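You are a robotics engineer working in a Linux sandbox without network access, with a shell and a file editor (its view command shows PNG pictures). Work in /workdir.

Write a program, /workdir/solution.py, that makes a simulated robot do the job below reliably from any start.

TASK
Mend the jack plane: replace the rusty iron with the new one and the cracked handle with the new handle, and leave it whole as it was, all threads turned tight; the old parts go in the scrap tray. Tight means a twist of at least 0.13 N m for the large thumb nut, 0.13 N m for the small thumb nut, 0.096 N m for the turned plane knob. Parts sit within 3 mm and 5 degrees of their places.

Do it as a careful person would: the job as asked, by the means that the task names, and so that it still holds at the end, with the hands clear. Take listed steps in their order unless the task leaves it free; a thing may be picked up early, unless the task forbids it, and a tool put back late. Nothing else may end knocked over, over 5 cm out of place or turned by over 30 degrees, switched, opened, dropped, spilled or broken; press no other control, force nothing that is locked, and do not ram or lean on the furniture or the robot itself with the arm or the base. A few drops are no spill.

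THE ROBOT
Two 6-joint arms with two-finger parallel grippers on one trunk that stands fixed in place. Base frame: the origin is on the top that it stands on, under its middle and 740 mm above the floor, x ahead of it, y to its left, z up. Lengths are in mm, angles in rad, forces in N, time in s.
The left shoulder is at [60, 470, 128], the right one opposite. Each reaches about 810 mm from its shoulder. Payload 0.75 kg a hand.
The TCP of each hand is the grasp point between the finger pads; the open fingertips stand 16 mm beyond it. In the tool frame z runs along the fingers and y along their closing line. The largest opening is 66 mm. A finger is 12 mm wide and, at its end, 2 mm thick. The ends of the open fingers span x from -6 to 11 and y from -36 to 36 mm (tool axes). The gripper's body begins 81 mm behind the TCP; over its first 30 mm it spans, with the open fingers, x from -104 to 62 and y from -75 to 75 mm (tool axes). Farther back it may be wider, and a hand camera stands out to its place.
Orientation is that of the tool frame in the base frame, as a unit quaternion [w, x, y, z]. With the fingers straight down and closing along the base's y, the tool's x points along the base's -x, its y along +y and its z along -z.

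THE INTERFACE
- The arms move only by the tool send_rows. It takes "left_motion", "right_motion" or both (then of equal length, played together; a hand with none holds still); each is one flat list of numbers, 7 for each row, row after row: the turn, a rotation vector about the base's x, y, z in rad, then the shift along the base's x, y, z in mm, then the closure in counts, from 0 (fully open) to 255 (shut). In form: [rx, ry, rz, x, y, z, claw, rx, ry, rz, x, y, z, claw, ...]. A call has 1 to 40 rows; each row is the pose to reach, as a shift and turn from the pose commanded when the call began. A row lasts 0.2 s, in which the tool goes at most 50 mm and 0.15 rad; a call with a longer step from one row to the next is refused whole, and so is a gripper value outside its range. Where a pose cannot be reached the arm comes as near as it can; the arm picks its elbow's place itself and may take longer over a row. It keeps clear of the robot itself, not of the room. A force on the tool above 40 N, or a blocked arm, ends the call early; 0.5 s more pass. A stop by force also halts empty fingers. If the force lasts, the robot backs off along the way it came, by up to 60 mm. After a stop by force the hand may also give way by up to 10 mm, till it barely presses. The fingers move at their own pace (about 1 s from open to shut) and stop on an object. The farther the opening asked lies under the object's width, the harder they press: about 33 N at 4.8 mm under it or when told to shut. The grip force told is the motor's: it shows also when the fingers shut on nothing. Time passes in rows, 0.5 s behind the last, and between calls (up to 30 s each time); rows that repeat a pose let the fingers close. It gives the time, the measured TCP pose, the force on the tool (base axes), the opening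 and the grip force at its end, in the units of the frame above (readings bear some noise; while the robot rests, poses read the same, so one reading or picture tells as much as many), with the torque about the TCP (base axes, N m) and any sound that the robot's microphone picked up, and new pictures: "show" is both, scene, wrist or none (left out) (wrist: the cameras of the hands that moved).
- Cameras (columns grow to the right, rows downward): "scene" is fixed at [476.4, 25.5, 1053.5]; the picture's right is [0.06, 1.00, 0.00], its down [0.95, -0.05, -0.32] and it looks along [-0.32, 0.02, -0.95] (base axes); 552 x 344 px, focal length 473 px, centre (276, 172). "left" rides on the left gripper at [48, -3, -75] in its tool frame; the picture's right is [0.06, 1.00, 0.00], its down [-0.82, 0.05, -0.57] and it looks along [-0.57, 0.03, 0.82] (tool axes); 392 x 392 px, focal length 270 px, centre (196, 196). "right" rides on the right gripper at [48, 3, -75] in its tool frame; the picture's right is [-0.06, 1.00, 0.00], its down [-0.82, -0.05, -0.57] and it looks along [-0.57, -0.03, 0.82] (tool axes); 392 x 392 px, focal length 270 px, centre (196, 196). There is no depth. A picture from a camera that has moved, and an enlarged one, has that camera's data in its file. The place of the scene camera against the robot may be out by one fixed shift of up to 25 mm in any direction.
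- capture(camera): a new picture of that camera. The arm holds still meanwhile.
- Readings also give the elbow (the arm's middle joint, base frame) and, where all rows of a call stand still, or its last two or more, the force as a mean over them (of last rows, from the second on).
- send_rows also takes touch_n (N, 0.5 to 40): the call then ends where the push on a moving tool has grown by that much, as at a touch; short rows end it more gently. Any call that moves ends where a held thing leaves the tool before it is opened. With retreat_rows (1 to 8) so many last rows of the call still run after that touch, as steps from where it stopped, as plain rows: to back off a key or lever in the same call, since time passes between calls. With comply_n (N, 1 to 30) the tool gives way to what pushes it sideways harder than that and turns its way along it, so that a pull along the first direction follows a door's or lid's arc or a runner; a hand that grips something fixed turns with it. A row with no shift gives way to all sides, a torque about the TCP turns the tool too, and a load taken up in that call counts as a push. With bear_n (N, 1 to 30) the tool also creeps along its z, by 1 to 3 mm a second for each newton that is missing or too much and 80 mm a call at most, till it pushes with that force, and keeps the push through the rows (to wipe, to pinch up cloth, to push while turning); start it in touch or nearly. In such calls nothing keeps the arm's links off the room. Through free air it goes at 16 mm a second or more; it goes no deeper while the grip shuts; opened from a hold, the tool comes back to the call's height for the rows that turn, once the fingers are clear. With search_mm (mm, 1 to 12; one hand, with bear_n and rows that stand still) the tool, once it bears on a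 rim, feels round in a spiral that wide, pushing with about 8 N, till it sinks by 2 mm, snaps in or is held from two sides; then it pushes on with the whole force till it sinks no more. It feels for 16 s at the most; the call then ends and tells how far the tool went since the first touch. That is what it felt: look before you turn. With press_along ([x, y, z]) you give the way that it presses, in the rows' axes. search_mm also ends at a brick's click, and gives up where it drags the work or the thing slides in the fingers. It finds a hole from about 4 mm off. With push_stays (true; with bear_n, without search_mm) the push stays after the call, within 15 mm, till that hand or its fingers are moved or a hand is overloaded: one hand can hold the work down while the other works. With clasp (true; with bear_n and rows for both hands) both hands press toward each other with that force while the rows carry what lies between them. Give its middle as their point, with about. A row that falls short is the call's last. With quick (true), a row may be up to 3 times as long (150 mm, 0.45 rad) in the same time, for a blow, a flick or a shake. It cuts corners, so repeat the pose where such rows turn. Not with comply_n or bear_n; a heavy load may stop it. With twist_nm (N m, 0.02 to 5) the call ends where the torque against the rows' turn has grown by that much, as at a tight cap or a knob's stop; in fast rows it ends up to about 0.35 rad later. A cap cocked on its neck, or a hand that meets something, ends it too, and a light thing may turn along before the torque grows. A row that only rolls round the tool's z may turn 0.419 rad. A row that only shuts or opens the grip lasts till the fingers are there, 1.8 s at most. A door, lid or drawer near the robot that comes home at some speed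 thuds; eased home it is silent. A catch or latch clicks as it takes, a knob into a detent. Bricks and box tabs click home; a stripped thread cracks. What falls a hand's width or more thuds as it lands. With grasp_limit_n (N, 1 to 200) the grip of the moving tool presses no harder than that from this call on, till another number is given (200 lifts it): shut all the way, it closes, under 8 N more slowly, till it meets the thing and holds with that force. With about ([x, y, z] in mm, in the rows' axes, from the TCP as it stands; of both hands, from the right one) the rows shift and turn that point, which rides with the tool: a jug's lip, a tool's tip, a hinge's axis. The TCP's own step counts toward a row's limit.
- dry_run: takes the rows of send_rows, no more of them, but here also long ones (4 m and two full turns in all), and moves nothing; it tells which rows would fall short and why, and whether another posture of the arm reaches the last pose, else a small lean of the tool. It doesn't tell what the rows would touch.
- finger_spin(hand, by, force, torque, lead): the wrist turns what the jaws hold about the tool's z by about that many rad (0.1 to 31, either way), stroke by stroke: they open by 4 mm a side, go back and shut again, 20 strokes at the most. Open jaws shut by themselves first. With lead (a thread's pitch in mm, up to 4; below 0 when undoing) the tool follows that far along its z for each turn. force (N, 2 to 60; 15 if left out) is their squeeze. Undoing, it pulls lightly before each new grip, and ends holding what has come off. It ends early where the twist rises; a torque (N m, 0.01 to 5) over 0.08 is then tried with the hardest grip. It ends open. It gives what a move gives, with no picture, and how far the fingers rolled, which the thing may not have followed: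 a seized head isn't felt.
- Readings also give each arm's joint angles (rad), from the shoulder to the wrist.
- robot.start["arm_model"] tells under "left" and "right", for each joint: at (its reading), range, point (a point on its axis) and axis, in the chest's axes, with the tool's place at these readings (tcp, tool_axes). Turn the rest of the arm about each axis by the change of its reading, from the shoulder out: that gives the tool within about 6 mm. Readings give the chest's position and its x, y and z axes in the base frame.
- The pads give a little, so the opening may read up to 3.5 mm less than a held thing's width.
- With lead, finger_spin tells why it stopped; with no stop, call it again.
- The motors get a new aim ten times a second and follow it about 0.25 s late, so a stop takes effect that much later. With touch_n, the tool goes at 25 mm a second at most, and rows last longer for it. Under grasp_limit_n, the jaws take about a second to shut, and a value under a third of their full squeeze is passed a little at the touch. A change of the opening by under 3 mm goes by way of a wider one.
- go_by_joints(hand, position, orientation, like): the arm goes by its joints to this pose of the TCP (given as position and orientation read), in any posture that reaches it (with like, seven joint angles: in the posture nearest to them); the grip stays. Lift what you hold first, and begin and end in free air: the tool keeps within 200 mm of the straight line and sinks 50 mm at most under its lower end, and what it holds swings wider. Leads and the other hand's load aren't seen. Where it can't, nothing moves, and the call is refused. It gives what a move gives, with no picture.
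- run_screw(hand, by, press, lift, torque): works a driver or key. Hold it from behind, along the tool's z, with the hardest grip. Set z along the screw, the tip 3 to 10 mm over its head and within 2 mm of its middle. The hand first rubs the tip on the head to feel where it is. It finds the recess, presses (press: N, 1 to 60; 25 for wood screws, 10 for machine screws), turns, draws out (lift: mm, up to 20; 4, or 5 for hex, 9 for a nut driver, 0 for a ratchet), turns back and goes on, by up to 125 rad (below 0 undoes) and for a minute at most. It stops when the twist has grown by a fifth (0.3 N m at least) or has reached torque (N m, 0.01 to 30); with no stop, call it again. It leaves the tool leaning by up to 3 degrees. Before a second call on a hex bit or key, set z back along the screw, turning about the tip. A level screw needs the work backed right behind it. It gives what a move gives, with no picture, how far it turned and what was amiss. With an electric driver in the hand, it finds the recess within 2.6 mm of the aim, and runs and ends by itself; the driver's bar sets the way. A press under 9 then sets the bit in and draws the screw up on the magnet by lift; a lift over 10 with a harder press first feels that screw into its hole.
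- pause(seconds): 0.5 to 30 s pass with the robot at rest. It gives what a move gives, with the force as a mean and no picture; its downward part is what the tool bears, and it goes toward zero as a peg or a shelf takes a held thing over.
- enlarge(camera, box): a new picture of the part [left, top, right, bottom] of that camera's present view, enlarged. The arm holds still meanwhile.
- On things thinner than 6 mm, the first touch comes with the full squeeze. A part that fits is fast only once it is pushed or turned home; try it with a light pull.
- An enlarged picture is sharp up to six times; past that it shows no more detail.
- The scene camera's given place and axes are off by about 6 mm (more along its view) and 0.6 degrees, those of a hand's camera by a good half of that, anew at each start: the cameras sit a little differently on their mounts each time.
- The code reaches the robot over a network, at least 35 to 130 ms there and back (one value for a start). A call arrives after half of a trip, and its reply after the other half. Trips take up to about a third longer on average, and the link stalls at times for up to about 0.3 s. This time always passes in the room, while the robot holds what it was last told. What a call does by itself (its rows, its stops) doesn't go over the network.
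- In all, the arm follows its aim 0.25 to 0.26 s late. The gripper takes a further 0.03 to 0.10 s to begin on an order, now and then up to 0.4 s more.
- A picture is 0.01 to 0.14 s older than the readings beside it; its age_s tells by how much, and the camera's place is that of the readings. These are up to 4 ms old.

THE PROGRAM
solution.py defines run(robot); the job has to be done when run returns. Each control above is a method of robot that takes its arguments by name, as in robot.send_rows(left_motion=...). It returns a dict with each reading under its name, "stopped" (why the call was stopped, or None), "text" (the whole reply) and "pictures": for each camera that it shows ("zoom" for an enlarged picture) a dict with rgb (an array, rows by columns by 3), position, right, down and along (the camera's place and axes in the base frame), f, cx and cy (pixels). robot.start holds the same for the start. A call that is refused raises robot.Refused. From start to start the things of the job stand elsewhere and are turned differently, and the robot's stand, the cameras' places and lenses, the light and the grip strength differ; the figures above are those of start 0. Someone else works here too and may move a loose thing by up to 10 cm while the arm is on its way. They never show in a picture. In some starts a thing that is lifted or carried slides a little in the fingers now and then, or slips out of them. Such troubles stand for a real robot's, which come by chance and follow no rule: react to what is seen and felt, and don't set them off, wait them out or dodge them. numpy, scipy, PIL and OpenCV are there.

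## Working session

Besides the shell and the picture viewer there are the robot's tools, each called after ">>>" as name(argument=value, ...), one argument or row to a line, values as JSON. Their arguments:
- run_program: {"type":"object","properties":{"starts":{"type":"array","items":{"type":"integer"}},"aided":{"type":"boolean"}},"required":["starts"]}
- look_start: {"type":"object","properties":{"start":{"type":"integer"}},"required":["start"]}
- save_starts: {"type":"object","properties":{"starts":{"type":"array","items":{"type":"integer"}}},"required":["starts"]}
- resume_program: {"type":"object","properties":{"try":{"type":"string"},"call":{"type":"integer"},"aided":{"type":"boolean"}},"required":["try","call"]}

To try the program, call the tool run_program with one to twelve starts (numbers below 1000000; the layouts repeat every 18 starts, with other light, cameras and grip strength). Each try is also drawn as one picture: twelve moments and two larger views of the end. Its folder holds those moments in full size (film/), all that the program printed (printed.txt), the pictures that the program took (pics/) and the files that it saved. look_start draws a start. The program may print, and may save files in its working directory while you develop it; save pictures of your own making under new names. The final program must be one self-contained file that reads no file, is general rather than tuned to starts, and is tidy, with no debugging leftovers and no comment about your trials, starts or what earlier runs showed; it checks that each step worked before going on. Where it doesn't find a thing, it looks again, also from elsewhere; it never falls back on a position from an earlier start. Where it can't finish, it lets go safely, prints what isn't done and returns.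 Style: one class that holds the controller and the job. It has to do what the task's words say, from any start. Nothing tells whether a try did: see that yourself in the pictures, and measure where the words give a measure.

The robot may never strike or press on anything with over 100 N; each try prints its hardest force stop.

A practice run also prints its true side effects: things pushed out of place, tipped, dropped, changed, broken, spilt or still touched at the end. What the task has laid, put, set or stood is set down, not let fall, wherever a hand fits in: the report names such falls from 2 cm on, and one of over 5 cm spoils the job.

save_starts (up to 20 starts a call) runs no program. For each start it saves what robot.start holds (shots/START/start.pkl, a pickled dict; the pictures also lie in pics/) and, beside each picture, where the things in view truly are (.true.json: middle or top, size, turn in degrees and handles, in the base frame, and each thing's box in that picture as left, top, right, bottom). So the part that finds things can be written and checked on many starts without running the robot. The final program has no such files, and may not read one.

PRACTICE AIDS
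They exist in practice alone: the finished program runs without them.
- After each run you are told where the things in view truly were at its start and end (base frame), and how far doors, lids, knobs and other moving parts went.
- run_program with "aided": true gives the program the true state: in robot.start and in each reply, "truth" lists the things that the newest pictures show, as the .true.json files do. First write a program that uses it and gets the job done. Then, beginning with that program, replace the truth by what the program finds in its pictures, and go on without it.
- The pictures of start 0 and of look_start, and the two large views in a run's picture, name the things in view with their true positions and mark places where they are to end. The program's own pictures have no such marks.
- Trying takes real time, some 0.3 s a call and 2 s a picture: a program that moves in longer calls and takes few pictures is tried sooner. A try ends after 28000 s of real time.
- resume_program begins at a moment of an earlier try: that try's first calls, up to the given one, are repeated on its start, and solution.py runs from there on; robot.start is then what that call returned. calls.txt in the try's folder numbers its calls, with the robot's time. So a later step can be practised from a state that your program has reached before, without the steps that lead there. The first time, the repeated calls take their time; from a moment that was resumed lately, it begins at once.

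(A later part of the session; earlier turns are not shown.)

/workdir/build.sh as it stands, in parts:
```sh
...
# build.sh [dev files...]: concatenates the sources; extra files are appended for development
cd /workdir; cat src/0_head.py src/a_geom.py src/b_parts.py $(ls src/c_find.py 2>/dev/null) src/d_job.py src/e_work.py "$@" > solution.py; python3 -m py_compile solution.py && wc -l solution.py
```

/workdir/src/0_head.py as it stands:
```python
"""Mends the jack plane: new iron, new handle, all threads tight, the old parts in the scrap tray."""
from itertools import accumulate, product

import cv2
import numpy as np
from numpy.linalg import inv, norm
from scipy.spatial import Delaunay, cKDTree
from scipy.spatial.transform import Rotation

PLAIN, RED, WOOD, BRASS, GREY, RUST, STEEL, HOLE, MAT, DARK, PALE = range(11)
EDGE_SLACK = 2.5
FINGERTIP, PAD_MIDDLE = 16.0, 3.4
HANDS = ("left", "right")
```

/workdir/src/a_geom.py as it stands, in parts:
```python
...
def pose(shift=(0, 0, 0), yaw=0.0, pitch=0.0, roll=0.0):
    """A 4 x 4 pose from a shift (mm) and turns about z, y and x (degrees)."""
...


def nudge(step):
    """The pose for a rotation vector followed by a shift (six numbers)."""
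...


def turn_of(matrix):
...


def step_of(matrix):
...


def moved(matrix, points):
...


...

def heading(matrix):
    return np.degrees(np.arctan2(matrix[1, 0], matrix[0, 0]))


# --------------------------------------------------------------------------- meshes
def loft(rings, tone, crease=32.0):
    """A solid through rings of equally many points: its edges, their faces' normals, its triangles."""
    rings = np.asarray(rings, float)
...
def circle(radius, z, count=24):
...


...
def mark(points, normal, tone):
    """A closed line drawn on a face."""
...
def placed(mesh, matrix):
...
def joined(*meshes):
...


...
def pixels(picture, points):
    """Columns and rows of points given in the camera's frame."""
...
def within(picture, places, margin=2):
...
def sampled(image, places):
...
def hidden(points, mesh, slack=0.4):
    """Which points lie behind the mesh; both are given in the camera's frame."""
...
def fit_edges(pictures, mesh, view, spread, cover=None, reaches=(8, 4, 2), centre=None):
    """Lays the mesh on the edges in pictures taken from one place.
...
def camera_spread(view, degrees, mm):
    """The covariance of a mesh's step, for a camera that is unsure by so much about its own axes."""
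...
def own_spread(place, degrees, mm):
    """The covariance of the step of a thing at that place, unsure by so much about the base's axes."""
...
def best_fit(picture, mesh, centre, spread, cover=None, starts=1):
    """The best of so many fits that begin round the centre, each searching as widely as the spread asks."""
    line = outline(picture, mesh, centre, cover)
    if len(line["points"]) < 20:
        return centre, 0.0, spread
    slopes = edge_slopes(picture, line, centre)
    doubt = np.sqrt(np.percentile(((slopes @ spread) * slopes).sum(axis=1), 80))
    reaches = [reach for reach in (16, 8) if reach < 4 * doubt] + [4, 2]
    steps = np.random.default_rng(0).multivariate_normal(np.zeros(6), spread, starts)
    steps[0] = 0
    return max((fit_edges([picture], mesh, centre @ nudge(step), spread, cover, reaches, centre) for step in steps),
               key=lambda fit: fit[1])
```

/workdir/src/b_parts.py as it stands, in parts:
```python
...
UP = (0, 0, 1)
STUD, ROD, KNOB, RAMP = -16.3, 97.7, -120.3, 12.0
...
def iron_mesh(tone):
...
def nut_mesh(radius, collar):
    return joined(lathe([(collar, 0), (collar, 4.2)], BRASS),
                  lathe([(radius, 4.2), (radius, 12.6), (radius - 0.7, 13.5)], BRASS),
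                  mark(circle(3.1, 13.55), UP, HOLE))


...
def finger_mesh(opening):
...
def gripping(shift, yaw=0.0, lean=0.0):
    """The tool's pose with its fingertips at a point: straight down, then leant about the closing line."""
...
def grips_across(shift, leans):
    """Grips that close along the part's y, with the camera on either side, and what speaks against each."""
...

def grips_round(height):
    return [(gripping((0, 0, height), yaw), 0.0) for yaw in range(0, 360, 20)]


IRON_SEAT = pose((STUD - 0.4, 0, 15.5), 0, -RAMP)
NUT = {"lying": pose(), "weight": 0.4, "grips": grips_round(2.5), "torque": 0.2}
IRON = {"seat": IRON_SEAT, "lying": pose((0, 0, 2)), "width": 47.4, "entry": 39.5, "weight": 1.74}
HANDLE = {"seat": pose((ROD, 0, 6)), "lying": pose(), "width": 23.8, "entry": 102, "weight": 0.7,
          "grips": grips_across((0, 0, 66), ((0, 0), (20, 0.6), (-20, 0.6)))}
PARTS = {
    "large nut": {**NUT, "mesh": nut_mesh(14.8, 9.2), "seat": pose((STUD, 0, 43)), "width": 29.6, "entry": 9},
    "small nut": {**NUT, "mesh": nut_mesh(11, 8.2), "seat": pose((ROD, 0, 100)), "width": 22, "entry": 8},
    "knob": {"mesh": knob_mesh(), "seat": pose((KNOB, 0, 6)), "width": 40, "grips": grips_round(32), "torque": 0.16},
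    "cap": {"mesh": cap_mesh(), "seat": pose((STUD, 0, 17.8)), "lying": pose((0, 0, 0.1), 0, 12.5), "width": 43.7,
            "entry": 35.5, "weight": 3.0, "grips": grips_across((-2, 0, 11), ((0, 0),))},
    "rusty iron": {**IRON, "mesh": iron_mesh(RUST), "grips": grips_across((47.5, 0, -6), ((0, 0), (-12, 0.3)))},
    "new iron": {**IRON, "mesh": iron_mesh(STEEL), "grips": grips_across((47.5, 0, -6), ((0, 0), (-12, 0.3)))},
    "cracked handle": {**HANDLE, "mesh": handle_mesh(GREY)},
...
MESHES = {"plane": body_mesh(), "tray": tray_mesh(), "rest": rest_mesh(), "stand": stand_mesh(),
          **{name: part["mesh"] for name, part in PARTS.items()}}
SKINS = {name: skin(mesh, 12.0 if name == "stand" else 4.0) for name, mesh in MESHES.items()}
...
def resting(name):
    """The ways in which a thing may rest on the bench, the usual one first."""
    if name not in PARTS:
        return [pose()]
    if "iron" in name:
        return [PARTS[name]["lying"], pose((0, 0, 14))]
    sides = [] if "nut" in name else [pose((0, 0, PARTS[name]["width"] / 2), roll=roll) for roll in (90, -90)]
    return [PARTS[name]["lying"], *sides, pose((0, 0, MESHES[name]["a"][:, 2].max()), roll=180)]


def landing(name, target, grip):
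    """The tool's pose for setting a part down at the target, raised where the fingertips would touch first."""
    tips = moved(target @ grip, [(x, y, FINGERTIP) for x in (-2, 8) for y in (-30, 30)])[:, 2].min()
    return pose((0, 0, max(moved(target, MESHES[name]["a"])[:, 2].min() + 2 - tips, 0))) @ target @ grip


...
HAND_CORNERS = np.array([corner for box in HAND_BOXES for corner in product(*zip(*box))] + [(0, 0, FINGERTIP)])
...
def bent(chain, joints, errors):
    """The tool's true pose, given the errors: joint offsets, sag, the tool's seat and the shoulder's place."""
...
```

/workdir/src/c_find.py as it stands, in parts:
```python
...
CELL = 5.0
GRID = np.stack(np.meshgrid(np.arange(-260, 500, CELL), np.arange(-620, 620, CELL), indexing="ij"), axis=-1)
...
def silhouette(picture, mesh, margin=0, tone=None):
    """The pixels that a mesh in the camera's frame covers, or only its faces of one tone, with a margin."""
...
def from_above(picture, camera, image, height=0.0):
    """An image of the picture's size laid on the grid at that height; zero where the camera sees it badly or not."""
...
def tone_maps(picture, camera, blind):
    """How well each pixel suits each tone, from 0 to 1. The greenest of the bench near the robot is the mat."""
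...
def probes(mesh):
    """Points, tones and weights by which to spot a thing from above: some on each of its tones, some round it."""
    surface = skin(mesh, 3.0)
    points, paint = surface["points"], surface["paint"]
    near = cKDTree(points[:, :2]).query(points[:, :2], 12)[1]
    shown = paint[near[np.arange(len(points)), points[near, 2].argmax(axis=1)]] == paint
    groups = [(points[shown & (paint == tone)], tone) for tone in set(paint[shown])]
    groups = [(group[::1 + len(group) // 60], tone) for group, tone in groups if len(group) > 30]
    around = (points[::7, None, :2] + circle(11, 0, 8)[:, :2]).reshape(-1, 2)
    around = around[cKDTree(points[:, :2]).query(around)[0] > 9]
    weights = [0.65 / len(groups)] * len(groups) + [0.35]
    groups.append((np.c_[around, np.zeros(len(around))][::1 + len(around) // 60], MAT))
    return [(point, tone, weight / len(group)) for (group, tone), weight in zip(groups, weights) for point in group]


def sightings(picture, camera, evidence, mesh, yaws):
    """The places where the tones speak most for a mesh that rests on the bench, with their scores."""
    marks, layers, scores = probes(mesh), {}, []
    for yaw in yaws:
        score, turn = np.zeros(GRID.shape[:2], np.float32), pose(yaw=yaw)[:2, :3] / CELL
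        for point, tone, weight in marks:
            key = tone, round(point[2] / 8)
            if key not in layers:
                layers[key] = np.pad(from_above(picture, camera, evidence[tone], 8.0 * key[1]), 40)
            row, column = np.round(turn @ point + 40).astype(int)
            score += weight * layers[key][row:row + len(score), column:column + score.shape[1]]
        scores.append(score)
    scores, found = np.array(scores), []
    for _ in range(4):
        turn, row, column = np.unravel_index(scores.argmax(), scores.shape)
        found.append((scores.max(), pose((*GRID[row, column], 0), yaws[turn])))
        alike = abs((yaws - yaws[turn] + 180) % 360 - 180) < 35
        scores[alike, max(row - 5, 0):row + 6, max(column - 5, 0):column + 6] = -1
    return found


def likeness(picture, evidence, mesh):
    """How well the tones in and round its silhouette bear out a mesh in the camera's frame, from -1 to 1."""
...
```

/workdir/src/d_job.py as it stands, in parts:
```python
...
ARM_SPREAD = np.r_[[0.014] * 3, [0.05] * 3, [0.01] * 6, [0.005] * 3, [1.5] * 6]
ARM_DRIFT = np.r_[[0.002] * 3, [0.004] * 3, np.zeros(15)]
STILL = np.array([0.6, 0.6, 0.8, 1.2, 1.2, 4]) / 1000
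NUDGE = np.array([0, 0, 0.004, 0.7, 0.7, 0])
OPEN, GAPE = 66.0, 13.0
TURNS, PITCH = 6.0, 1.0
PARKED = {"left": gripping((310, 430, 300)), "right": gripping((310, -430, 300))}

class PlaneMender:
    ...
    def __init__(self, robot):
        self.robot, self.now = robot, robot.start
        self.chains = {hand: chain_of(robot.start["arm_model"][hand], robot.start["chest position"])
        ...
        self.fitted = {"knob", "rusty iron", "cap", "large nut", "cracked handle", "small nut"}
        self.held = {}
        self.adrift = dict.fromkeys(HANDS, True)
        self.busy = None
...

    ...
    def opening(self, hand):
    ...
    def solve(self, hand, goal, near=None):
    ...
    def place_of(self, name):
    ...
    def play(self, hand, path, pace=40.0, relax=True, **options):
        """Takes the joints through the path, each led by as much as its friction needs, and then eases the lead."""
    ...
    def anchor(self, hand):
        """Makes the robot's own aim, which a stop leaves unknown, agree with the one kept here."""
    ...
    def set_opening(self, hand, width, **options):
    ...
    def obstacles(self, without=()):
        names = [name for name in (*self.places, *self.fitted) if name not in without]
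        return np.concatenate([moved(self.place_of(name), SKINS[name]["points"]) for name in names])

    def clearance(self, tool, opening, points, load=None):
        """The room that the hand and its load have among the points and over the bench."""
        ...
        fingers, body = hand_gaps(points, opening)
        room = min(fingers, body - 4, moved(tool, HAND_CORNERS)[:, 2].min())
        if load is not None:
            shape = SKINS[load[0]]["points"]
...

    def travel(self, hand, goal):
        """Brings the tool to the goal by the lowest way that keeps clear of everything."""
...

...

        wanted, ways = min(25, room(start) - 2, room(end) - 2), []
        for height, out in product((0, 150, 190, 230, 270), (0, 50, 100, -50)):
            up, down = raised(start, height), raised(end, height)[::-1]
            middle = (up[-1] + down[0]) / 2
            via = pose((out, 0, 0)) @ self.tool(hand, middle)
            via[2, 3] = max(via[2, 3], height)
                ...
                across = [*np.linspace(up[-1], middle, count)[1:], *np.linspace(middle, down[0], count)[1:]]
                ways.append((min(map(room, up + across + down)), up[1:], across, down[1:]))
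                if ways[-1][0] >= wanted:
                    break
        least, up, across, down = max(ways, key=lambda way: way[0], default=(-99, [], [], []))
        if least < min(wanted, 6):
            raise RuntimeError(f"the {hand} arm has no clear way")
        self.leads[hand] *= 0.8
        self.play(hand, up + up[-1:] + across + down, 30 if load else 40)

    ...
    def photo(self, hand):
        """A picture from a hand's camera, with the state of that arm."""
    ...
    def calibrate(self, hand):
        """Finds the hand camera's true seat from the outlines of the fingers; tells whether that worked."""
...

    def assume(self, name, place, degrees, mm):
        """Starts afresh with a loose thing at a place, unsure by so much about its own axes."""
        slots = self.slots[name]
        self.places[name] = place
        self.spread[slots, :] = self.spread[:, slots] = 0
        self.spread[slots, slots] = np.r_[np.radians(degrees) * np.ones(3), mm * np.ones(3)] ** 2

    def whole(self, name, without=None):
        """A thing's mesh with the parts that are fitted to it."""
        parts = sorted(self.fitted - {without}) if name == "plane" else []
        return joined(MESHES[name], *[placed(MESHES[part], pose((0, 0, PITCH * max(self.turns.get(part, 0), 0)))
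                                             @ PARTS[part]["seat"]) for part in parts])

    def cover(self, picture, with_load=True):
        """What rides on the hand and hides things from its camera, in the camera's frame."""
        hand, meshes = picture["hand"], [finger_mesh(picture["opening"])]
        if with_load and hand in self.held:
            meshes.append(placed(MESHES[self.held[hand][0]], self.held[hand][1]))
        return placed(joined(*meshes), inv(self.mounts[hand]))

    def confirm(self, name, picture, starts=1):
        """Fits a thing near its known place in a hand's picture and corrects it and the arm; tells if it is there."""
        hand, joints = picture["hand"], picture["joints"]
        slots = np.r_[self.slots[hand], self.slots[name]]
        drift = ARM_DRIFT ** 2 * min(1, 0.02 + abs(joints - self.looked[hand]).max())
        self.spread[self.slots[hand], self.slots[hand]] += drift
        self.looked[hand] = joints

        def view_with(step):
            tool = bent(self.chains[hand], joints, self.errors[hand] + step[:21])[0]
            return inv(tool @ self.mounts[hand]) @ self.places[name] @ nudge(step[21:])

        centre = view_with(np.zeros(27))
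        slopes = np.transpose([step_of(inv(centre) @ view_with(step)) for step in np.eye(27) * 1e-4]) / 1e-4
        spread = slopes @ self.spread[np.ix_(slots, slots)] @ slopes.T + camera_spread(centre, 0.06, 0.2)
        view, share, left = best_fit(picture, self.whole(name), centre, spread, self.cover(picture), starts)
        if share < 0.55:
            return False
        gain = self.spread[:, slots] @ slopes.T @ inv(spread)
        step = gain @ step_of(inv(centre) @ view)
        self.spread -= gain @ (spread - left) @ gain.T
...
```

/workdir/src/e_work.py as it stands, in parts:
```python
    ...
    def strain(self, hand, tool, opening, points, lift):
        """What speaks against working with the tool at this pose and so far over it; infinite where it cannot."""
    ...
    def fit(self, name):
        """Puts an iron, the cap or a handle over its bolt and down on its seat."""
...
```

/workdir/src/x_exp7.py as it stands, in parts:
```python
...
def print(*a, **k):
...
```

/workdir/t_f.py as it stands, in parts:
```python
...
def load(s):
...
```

```bash
cd /workdir && cp -r src src_v1 && grep -n "STOP" runs/018_start14/printed.txt | cut -c1-400; python3 - <<'EOF'
import pickle
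L=pickle.load(open('/workdir/runs/018_start14/log.pkl','rb'))
for n,k,kw,r in L[-3:]: print(n,k,{a:b for a,b in r.items() if a in('time','stopped') or a.startswith('right') and 'joint' not in a})
print(L[-1][3]['text']); print(list(L[-1][3]))
EOF
```

```text
128:  [126] send_rows {} STOP stopped in row 40 (left hand): the held thing left the tool; the commanded pose is now the measured one | time: 270.1 / left joints allow a turn about the tool's z of: [0.524, -5.411] / heard: thud / stopped in row 40 (left hand): the held thing left the tool; the commanded pose is now the measured one
124 send_rows {'stopped': None, 'time': 259.7, 'right_position': [304.0, -461.8, 300.7], 'right_orientation': [0.021, 0.011, 1.0, 0.019], 'right_contact_force': [1.0, -0.3, 0.6], 'right_torque': [-0.04, -0.01, 0.01], 'right_gripper_width': 65.8, 'right_grasp_force': 0.1, 'right_elbow': [2.7, -470.0, 427.7]}
125 send_rows {'stopped': None, 'time': 260.4, 'right_position': [304.0, -461.8, 300.7], 'right_orientation': [0.021, 0.011, 1.0, 0.019], 'right_contact_force': [-0.2, -0.3, -0.2], 'right_mean force': [-0.01, 0.34, -0.13], 'right_torque': [0.0, -0.02, 0.02], 'right_gripper_width': 65.8, 'right_grasp_force': 0.0, 'right_elbow': [2.7, -470.0, 427.7]}
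126 send_rows {'stopped': 'stopped in row 40 (left hand): the held thing left the tool; the commanded pose is now the measured one', 'time': 270.1, 'right_position': [304.0, -461.8, 300.7], 'right_orientation': [0.021, 0.011, 1.0, 0.019], 'right_contact_force': [0.0, -0.5, 0.4], 'right_torque': [0.0, -0.01, 0.01], 'right_gripper_width': 65.8, 'right_grasp_force': 0.0, 'right_elbow': [2.7, -470.0, 427.7]}
time: 270.1
left_position: [263.2, 240.0, 71.2]
left_orientation: [-0.022, 0.997, 0.0, -0.073]
left_contact_force: [-0.9, -0.1, -1.1]
left_torque: [-0.1, -0.11, 0.04]
left_gripper_width: 0.0
left_grasp_force: 26.2
left_joint angles: [0.799, 0.056, 0.0, 2.059, 0.08, 1.161, -2.379]
left_elbow: [112.9, 413.2, 423.0]
right_position: [304.0, -461.8, 300.7]
right_orientation: [0.021, 0.011, 1.0, 0.019]
right_contact_force: [0.0, -0.5, 0.4]
right_torque: [0.0, -0.01, 0.01]
right_gripper_width: 65.8
right_grasp_force: 0.0
right_joint angles: [0.005, -0.38, 0.0, 1.71, 0.037, 1.768, 0.033]
right_elbow: [2.7, -470.0, 427.7]
left joints allow a turn about the tool's z of: [0.524, -5.411]
chest position: [0.1, -0.0, 127.9]
chest axes: [[1.0, 0.0, 0.0], [0.0, 1.0, 0.0], [0.0, 0.0, 1.0]]
heard: thud
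stopped in row 40 (left hand): the held thing left the tool; the commanded pose is now the measured one
['stopped', 'text', 'time', 'left_position', 'left_orientation', 'left_contact_force', 'left_torque', 'left_gripper_width', 'left_grasp_force', 'left_joint angles', 'left_elbow', 'right_position', 'right_orientation', 'right_contact_force', 'right_torque', 'right_gripper_width', 'right_grasp_force', 'right_joint angles', 'right_elbow', "left joints allow a turn about the tool's z of", 'chest position', 'chest axes', 'heard', 'stopped in row 40 (left hand)']
```

```bash
cd /workdir && python3 - <<'EOF'
import re
def sub(path, pairs):
    s=open(path).read()
    for a,b in pairs:
        assert a in s, (path,a)
        s=s.replace(a,b)
    open(path,'w').write(s)

sub('src/a_geom.py',[
('''    steps[0] = 0
    return max((fit_edges([picture], mesh, centre @ nudge(step), spread, cover, reaches, centre) for step in steps),
               key=lambda fit: fit[1])''','''    steps[:2] = 0
    fits = [fit_edges([picture], mesh, centre @ nudge(step), spread, cover, (4, 2) if k == 1 else reaches, centre)
            for k, step in enumerate(steps)]
    return max(fits, key=lambda fit: fit[1])'''),
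('''def heading(matrix):
    return np.degrees(np.arctan2(matrix[1, 0], matrix[0, 0]))
''','''def heading(matrix):
    return np.degrees(np.arctan2(matrix[1, 0], matrix[0, 0]))


def tilt(matrix):
    return np.degrees(np.arccos(np.clip(matrix[2, 2], -1, 1)))
'''),
])

sub('src/b_parts.py',[
('''                  mark(circle(3.1, 13.55), UP, HOLE))''','''                  mark(circle(radius - 0.5, 13.4), UP, HOLE), mark(circle(3.1, 13.55), UP, HOLE))'''),
('nut_mesh(14.8, 9.2)','nut_mesh(14.9, 9.2)'),
('''def grips_round(height):''','''def grips_by_waist():
    """Grips that close across a handle's waist, from all sides: with them a handle that lies is stood up."""
    return [(pose((2.4, 0, 45), 0, -13.7) @ gripping((0, 0, slide), yaw, lean) @ pose((-PAD_MIDDLE, 0, 6)), 3.0)
            for yaw, lean, slide in product((90, -90), (-135, -90, -60, -45, -30, 30, 45, 60, 90, 135), (0, 7))]


def grips_round(height):'''),
('''HANDLE = {"seat": pose((ROD, 0, 6)), "lying": pose(), "width": 23.8, "entry": 102, "weight": 0.7,
          "grips": grips_across((0, 0, 66), ((0, 0), (20, 0.6), (-20, 0.6)))}''',
'''HANDLE = {"seat": pose((ROD, 0, 6)), "lying": pose(), "width": 23.8, "waist": 36.3, "entry": 102, "weight": 0.7,
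          "grips": grips_across((0, 0, 66), ((0, 0), (20, 0.6), (-20, 0.6))) + grips_by_waist()}'''),
('''IRON = {"seat": IRON_SEAT, "lying": pose((0, 0, 2)), "width": 47.4, "entry": 39.5, "weight": 1.74}''',
'''ON_REST = pose((0, 0, 14))
IRON = {"seat": IRON_SEAT, "lying": pose((0, 0, 2)), "width": 47.4, "entry": 39.5, "weight": 1.74,
        "grips": grips_across((47.5, 0, -6), ((0, 0), (-12, 0.3))) + grips_across((47.5, 0, -1.2), ((0, 2),))}'''),
('''{**IRON, "mesh": iron_mesh(RUST), "grips": grips_across((47.5, 0, -6), ((0, 0), (-12, 0.3)))}''','''{**IRON, "mesh": iron_mesh(RUST)}'''),
('''{**IRON, "mesh": iron_mesh(STEEL), "grips": grips_across((47.5, 0, -6), ((0, 0), (-12, 0.3)))}''','''{**IRON, "mesh": iron_mesh(STEEL)}'''),
('''    if "iron" in name:
        return [PARTS[name]["lying"], pose((0, 0, 14))]
    sides''','''    if "iron" in name:
        return [PARTS[name]["lying"]]
    sides'''),
('''def landing(name, target, grip):''','''def posture(name, place):
    """The way of resting that is nearest to that place, and by how many degrees it is off."""
    rest = min(resting(name), key=lambda rest: tilt(place @ inv(rest)))
    return rest, tilt(place @ inv(rest))


def levelled(name, place, floor=0.0):
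    """The nearest place at which a thing rests flat on a floor at that height."""
    rest = posture(name, place)[0]
    return pose((*place[:2, 3], floor), heading(place @ inv(rest))) @ rest


def span(name, grip):
    """A part's width between the fingers."""
    return PARTS[name]["waist" if "waist" in PARTS[name] and abs(grip[1, 1]) < 0.5 else "width"]


def landing(name, target, grip):'''),
])

sub('src/c_find.py',[
('''    groups = [(group[::1 + len(group) // 60], tone) for group, tone in groups if len(group) > 30]''',
 '''    groups = [(group[::1 + len(group) // 60], tone) for group, tone in groups if len(group) > 30 and tone != PLAIN]'''),
('''                layers[key] = np.pad(from_above(picture, camera, evidence[tone], 8.0 * key[1]), 40)
''','''                layer = from_above(picture, camera, evidence[tone], 8.0 * key[1])
                layer = (layer + cv2.dilate(layer, np.ones((3, 3)))) / 2
                layers[key] = np.pad(np.minimum(layer, 0.3 if tone == MAT else 1), 40)
'''),
])

s=open('src/d_job.py').read()
s=s[:s.index('    def assume(self')]
s+='''    def assume(self, name, place, degrees, mm):
        """Starts afresh with a loose thing at a place, unsure by so much about the base's axes."""
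        slots = self.slots[name]
        self.places[name] = place
        self.fitted.discard(name)
        self.spread[slots, :] = self.spread[:, slots] = 0
        self.spread[np.ix_(slots, slots)] = own_spread(place, degrees, mm)

    def whole(self, name, without=None):
        """A thing's mesh with the parts that are fitted to it."""
        parts = sorted(self.fitted - {without}) if name == "plane" else []
        return joined(MESHES[name], *[placed(MESHES[part], pose((0, 0, self.slack(part))) @ PARTS[part]["seat"])
                                      for part in parts])

    def slack(self, name):
        """How far a nut has been run up its bolt."""
        return PITCH * np.clip(self.turns.get(name, 0), 0, TURNS)

    def cover(self, picture, name):
        """What may hide a thing in a picture, in the camera's frame: the fingers, the load and tall things."""
        hand, camera = picture["hand"], self.camera(picture)
        meshes = [placed(finger_mesh(picture["opening"]), inv(self.mounts[hand]))]
        if hand in self.held and self.held[hand][0] != name:
            meshes.append(placed(MESHES[self.held[hand][0]], inv(self.mounts[hand]) @ self.held[hand][1]))
        if name in self.places:
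            meshes += [placed(self.whole(other), inv(camera) @ place) for other, place in self.places.items()
                       if other not in (name, "tray", "rest") and norm((place - self.places[name])[:2, 3]) < 170]
        return joined(*meshes)

    def confirm(self, name, picture, starts=1):
        """Fits a thing near its known place in a picture and corrects it and the arm; tells if it is there."""
        hand, joints = picture["hand"], picture["joints"]
        slots, change = np.r_[self.slots[hand], self.slots[name]], abs(joints - self.looked[hand])
        self.spread[self.slots[hand], self.slots[hand]] += (ARM_DRIFT ** 2 * min(1, 0.02 + change.max())
                                                            + REACH_DRIFT ** 2 * min(1, change[:3].max()))
        self.looked[hand] = joints

        def view_with(step):
            tool = bent(self.chains[hand], joints, self.errors[hand] + step[:21])[0]
            return inv(tool @ self.mounts[hand]) @ self.places[name] @ nudge(step[21:])

        centre = view_with(np.zeros(27))
        slopes = np.transpose([step_of(inv(centre) @ view_with(step)) for step in np.eye(27) * 1e-4]) / 1e-4
        spread = slopes @ self.spread[np.ix_(slots, slots)] @ slopes.T + camera_spread(centre, 0.06, 0.2)
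        view, share, left = best_fit(picture, self.whole(name), centre, spread, self.cover(picture, name), starts)
        if share < (0.58 if name == "tray" else 0.68):
            return False
        gain = self.spread[:, slots] @ slopes.T @ inv(spread)
        step = gain @ step_of(inv(centre) @ view)
        self.spread -= gain @ (spread - left) @ gain.T
        for side in HANDS:
            self.errors[side] = self.errors[side] + step[self.slots[side]]
        for thing in self.places:
            self.places[thing] = self.places[thing] @ nudge(step[self.slots[thing]])
        return True

    def shows(self, picture, name):
        """The share of a thing that lies in a picture and not behind the fingers."""
        points = moved(inv(self.camera(picture)) @ self.places[name], SKINS[name]["points"][::9])
        return np.mean(within(picture, pixels(picture, points)) & ~hidden(points, self.cover(picture, None)))

    def evidence(self, picture, name=None):
        """What each pixel says for or against each tone; nothing where the hand or another thing explains it."""
        camera = self.camera(picture)
        blind = silhouette(picture, self.cover(picture, None), 4)
        if "tones" not in picture:
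            picture["tones"] = tone_maps(picture, camera, blind)
        for other in self.places.keys() - {name}:
            mesh = placed(self.whole(other), inv(camera) @ self.places[other])
            for tone in set(mesh["paint"]):
                alike = picture["tones"][tone] + (tone in (PLAIN, DARK)) * picture["tones"][GREY] > 0.2
                blind = blind | silhouette(picture, mesh, 4, tone) & alike
        return {tone: (2 * suits - 1) * ~blind for tone, suits in picture["tones"].items()}

    def look(self, hand, name):
        """Takes a picture, checks the hand's load in it and corrects the place of a thing that may have been nudged."""
        picture, slots = self.photo(hand), self.slots[name]
        if hand in self.held:
            self.inspect(picture)
        self.spread[np.ix_(slots, slots)] += own_spread(self.places[name], (0, 0, 0.23), (0.7, 0.7, 0))
        if not self.confirm(name, picture) and not self.confirm(name, picture, 15):
            self.lost.add(name)
            raise RuntimeError(f"the {name} is not where it was")
        return picture

    def holds(self, hand):
        return abs(self.opening(hand) - span(*self.held[hand]) + 1.5) < 3.5

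    def inspect(self, picture):
        """Measures how the load sits in the fingers."""
        hand = picture["hand"]
        (name, grip), mount = self.held[hand], self.mounts[hand]
        if not self.holds(hand):
            raise RuntimeError(f"the {name} has left the fingers")
        for starts, slack in ((1, 1), (20, 4)):
            spread = camera_spread(grip, slack * np.array([0.7, 2, 0.7]), slack * np.array([1.2, 0.3, 1.2]))
            view, share, _ = best_fit(picture, MESHES[name], inv(mount) @ grip, spread, self.cover(picture, name), starts)
            if share > 0.72:
                break
        if share < 0.5:
            raise RuntimeError(f"the {name} is not seen in the fingers")
        self.held[hand] = name, mount @ view

    def gauge(self, name, picture):
        """Where a part on the plane is seen to be, or None."""
        plane = inv(self.camera(picture)) @ self.places["plane"]
        cover = joined(self.cover(picture, None), placed(self.whole("plane", name), plane))
        spread = np.diag(np.r_[np.radians([2, 2, 3]), 1, 1, 3] ** 2)
        view, share, _ = best_fit(picture, MESHES[name], plane @ PARTS[name]["seat"], spread, cover, 6)
        return self.camera(picture) @ view if share > 0.65 else None

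    def seated(self, name, place):
        """Whether a part at that place sits on its seat."""
        off = inv(self.places["plane"] @ PARTS[name]["seat"]) @ place
        return norm(off[:3, 3]) < 2.8 and (tilt(off) if name in self.turns else np.degrees(norm(turn_of(off)))) < 4

    # ----------------------------------------------------------------------- finding
    def viewpoints(self, hand, point, height):
        """Poses of the tool, so high over the bench, from which its camera sees the point; the easiest first."""
        points, poses = self.obstacles(), []
        for yaw, back in product(range(0, 360, 30), (0.0, 0.25, 0.5)):
            tool = pose((*point[:2], 0), yaw) @ gripping((-back * height, 0, height))
            joints = self.solve(hand, tool)
            if joints is not None and self.clearance(tool, OPEN, points, self.held.get(hand)) > 30:
                cost = 4 * abs(back - 0.22) + abs(joints - self.joints(hand)).max() / 3
                poses.append((cost + self.strain(hand, tool, OPEN, points, 0), tool))
        return [tool for _, tool in sorted(poses, key=lambda pair: pair[0])]

    def nearest_hand(self, name):
        return min(self.held or HANDS, key=lambda hand: norm(self.place_of(name)[:2, 3] - SHOULDERS[hand]))

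    def views(self, hand, point, heights):
        """Pictures of a point on the bench from these heights, each from another side."""
        used = []
        if hand not in self.held:
            self.set_opening(hand, OPEN)
        for height in heights:
            tools = self.viewpoints(hand, point, height)
            tools.sort(key=lambda tool: any(norm(turn_of(inv(tool) @ other)) < 1 for other in used))
            if tools:
                used.append(tools[0])
                self.travel(hand, tools[0])
                yield self.photo(hand)

    def overview(self):
        """Pictures that together show the whole bench, from one hand and then the other."""
        for hand in sorted(HANDS, key=lambda hand: hand != self.busy):
            side = np.sign(SHOULDERS[hand][1])
            if hand not in self.held:
                self.set_opening(hand, OPEN)
            for x, y, yaw in OUTLOOKS:
                self.travel(hand, gripping((x, side * y, 300), side * yaw))
                yield self.photo(hand)

    def candidates(self, name, pictures):
        """Where a thing may be, going by these pictures: places with their pictures, the likeliest first."""
        yaws = np.arange(0, 360, 360 if "nut" in name else 12 if name in PARTS else 6)
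        rests = [(rest, self.whole(name)) for rest in resting(name)]
        if name == "new iron":
            rests.append((ON_REST, joined(MESHES[name], MESHES["rest"])))
        if "handle" in name:
            rests += [(pose((0, 0, 11), roll=roll), MESHES[name]) for roll in (65, -65)]
        elif name in PARTS:
            rests += [(pose((0, 0, height)) @ rests[0][0], MESHES[name]) for height in (20, 40)]
        guesses, found = [], []
        for picture in pictures:
            camera, evidence = self.camera(picture), self.evidence(picture, name)
            for rest, mesh in rests:
                guesses += [(score, place @ rest, picture, evidence, mesh)
                            for score, place in sightings(picture, camera, evidence, placed(mesh, rest), yaws)]
            if name in PARTS and "plane" in self.places and len(pictures) == 1:
                guesses.append((1, self.places["plane"] @ PARTS[name]["seat"], picture, evidence, MESHES[name]))
        for _, place, picture, evidence, mesh in sorted(guesses, key=lambda guess: -guess[0])[:16]:
            camera, spread = self.camera(picture), own_spread(place, 7 if name in PARTS else 3, 5)
            view, share, _ = best_fit(picture, mesh, inv(camera) @ place, spread, self.cover(picture, name), 6)
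            found.append((share * likeness(picture, evidence, placed(mesh, view)), camera @ view, picture))
        return [find[1:] for find in sorted(found, key=lambda find: -find[0]) if find[0] > 0.35]

    def adopt(self, name, place, picture):
        """Takes a sighting as a thing's place; tells whether the picture bears it out."""
        if name in PARTS:
            self.assume(name, place, 8, 15)
        else:
            self.assume(name, levelled(name, place), (0.1, 0.1, 4), (25, 25, 0.2))
        return self.confirm(name, picture, 12)

    def study(self, hand, name):
        """Looks at a thing closely from several sides; tells whether it is there."""
        picture, rise = None, 70 * (hand in self.held)
        for picture in self.views(hand, self.places[name][:3, 3], np.add((200, 170, 150), rise)):
            if not self.confirm(name, picture, 12):
                return False
        if picture is not None and name in PARTS:
            self.classify(name, picture)
        return picture is not None

    def classify(self, name, picture):
        """Notes what a part rests on, where that is its seat, the bench, the tray or the iron's rest."""
        place = self.places[name]
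        if name in self.turns and self.on_bolt(name) and self.height(name) < PARTS[name]["entry"]:
            self.turns[name] = np.clip(self.height(name) / PITCH, 0, TURNS)
        elif not self.seated(name, place):
            floors = (4,) if self.in_tray(name) else (0, 12) if name == "new iron" else (0,)
            flat = min((levelled(name, place, floor) for floor in floors), key=lambda flat: abs((flat - place)[2, 3]))
            if abs((flat - place)[2, 3]) < 5 and posture(name, place)[1] < 4:
                self.assume(name, flat, (0.2, 0.2, 2), (3, 3, 0.3))
                self.confirm(name, picture, 4)
            if name == "new iron" and abs((ON_REST - place)[2, 3]) < 5:
                self.assume("rest", self.places[name], 0, 0)
            return
        self.fitted.add(name)
        del self.places[name]

    def search(self, name):
        """Looks for a thing round the place where it was last known to be, and then all over the bench."""
        last = self.places.get(name)
        nearby = [] if last is None else self.views(self.nearest_hand(name), last[:3, 3], (280, 240, 260, 220))
        for picture in chain(nearby, self.overview()):
            for place, _ in self.candidates(name, [picture])[:1]:
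                if name == "new iron" and last is not None and abs(heading(inv(last) @ place)) > 90:
                    place = place @ pose(yaw=180)
                if self.adopt(name, place, picture) and self.study(self.nearest_hand(name), name):
                    return self.lost.discard(name)
                if last is not None:
                    self.places[name] = last
        raise RuntimeError(f"the {name} is not to be found")

    def chart(self, pictures):
        """Maps how far each point of the grid lies inside the bench's mat, and whether an elbow has a wall behind it."""
        bare = cKDTree(self.obstacles()[:, :2]).query(GRID, distance_upper_bound=30)[0] < 30
        for picture in pictures:
            evidence = self.evidence(picture)
            mat = from_above(picture, self.camera(picture), evidence[MAT] > 0) > 0.5
            bare |= cv2.morphologyEx(np.uint8(mat), cv2.MORPH_OPEN, np.ones((6, 6))) > 0
        inside, outside = (cv2.distanceTransform(np.uint8(side), cv2.DIST_L2, 5) for side in (bare, ~bare))
        self.margins = CELL * (inside - outside)
        for picture in pictures[::len(OUTLOOKS)]:
            if picture["tones"][PALE][len(picture["rgb"]) // 2:].mean() < 0.08:
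                self.chains[picture["hand"]]["elbow room"] = 150

    def prepare(self, hand):
        """Brings a hand to its place of waiting and finds its camera's seat."""
        self.play(hand, np.linspace(self.joints(hand), self.solve(hand, PARKED[hand]), 8)[1:])
        self.anchor(hand)
        for yaw in (0, 40, -40, 170):
            if yaw:
                self.travel(hand, PARKED[hand] @ pose(yaw=yaw))
            if self.calibrate(hand):
                return
        raise RuntimeError(f"the {hand} camera does not make out the fingers")

    def survey(self):
        """Finds the plane, the tray and the new parts, and learns the arms' errors from them."""
        for hand in HANDS:
            self.prepare(hand)
        pictures = list(self.overview())
        for name in THINGS:
            if any(self.adopt(name, *candidate) for candidate in self.candidates(name, pictures)[:3]):
                for picture in sorted(pictures, key=lambda picture: -self.shows(picture, name)):
                    if self.shows(picture, name) > 0.6:
                        self.confirm(name, picture, 8)
            else:
                self.places.pop(name, None)
        self.chart(pictures)
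        for name in sorted(THINGS, key=lambda name: name not in self.places):
            hands = sorted(HANDS, key=lambda hand: hand != self.busy) if name == "plane" else [None]
            if name not in self.places or not all(self.study(hand or self.nearest_hand(name), name) for hand in hands):
                self.search(name)
'''
s=s.replace('''ARM_DRIFT = np.r_[[0.002] * 3, [0.004] * 3, np.zeros(15)]''','''ARM_DRIFT = np.r_[[0.002] * 3, [0.004] * 3, np.zeros(15)]
REACH_DRIFT = np.r_[np.zeros(18), 1, 1, 2.5]''')
s=s.replace('''NUDGE = np.array([0, 0, 0.004, 0.7, 0.7, 0])
''','')
s=s.replace('''PARKED = {"left"''','''THINGS = ("plane", "tray", "new handle", "new iron")
OUTLOOKS = ((300, 410, 90), (270, 120, 80), (180, 210, -150), (290, 120, -150), (290, 330, 180))
SHOULDERS = {"left": (60, 470), "right": (60, -470)}
PARKED = {"left"''')
s=s.replace('''        self.held = {}
''','''        self.held, self.lost = {}, set()
        self.margins = np.full(GRID.shape[:2], 99.0, np.float32)
''')
s=s.replace('''        names = [name for name in (*self.places, *self.fitted) if name not in without]
''','''        names = [name for name in (*self.places, *self.fitted * ("plane" in self.places)) if name not in without]
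'''.replace('*self.fitted * ("plane" in self.places)','*(self.fitted if "plane" in self.places else ())'))
s=s.replace('''        room = min(fingers, body - 4, moved(tool, HAND_CORNERS)[:, 2].min())
''','''        corners = moved(tool, HAND_CORNERS)
        room = min(fingers, body - 4, corners[:, 2].min(), 560 - abs(corners[:, 1]).max())
''')
s=s.replace('''    def travel(self, hand, goal):''','''    def margin(self, points):
        """How far points lie inside the bench's mat, seen from above."""
        return sampled(self.margins, ((points[..., :2] - GRID[0, 0]) / CELL)[..., ::-1])

    def trespass(self, tool):
        """How far the hand reaches into what may stand beyond the mat and lean away from it, such as the leaflet."""
        corners = moved(tool, HAND_CORNERS)
        return np.max((15 - self.margin(corners) - corners[:, 2] / 2.2) * (corners[:, 2] < 300), initial=0)

    def travel(self, hand, goal):''')
s=s.replace('''        wanted, ways = min(25, room(start) - 2, room(end) - 2), []
        for height, out in product((0, 150, 190, 230, 270), (0, 50, 100, -50)):
''','''        wanted, ways = min(25, room(start) - 2, room(end) - 2), []
        allowed = max(self.trespass(self.tool(hand)), self.trespass(goal)) + 5
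        low = load or norm((goal - self.tool(hand))[:2, 3]) < 40
        for height, out in product((0, 150, 190, 230, 270)[not low:], (0, 50, -50, 100)):
''')
s=s.replace('''                ways.append((min(map(room, up + across + down)), up[1:], across, down[1:]))
                if ways[-1][0] >= wanted:
                    break
        least, up, across, down = max(ways, key=lambda way: way[0], default=(-99, [], [], []))
        if least < min(wanted, 6):
            raise RuntimeError(f"the {hand} arm has no clear way")
''','''                least = min(map(room, up + across + down))
                beyond = max(max(self.trespass(self.tool(hand, joints)) for joints in across) - allowed, 0)
                if least >= min(wanted, 6):
                    ways.append((min(least - wanted, 0) - beyond, up[1:], across, down[1:]))
                if ways and ways[-1][0] == 0:
                    break
        if not ways:
            raise RuntimeError(f"the {hand} arm has no clear way")
        _, up, across, down = max(ways, key=lambda way: way[0])
''')
open('src/d_job.py','w').write(s)
sub('src/0_head.py',[("accumulate, product","accumulate, chain, product")])
EOF
grep -n "chain" src/b_parts.py | head -30
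```

```text
160:def chain_of(model, chest):
171:def forward(chain, joints):
173:    angles = (joints - chain["at"])[:, None, None]
174:    turns = np.eye(3) + np.sin(angles) * chain["cross"] + (1 - np.cos(angles)) * (chain["cross"] @ chain["cross"])
176:    links[:, :3, :3], links[:, :3, 3] = turns, chain["points"] - np.einsum("kij,kj->ki", turns, chain["points"])
178:    tool = frames[-1] @ chain["tool"]
179:    axes = np.einsum("kij,kj->ki", frames[:, :3, :3], chain["axes"])
180:    points = np.einsum("kij,kj->ki", frames[:, :3, :3], chain["points"]) + frames[:, :3, 3]
184:def bent(chain, joints, errors):
186:    slopes = forward(chain, joints)[1]
187:    tool = forward(chain, joints + errors[:6] + errors[6:12] * slopes[5] / 400)[0] @ nudge(errors[12:18])
197:def backward(chain, goal, errors, near=None):
199:    out = goal[:3, 3] - 200 * goal[:3, 2] - chain["points"][1]
204:        joints[5] = -np.radians(heading(inv(forward(chain, joints)[0]) @ goal))
208:        tool, slopes = bent(chain, joints, errors)
213:            inside = (joints > chain["range"][:, 0] + 0.03) & (joints < chain["range"][:, 1] - 0.03)
214:            elbow_out = np.cross(slopes[3:, 1] - slopes[3:, 2], slopes[:3, 1])[1] * np.sign(chain["points"][1, 1])
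215:            return joints if inside.all() and joints[4] > 0.3 and elbow_out < chain["elbow room"] else None
219:def friction(chain, joints):
221:    reach = abs(forward(chain, joints)[1][5, 1])
```

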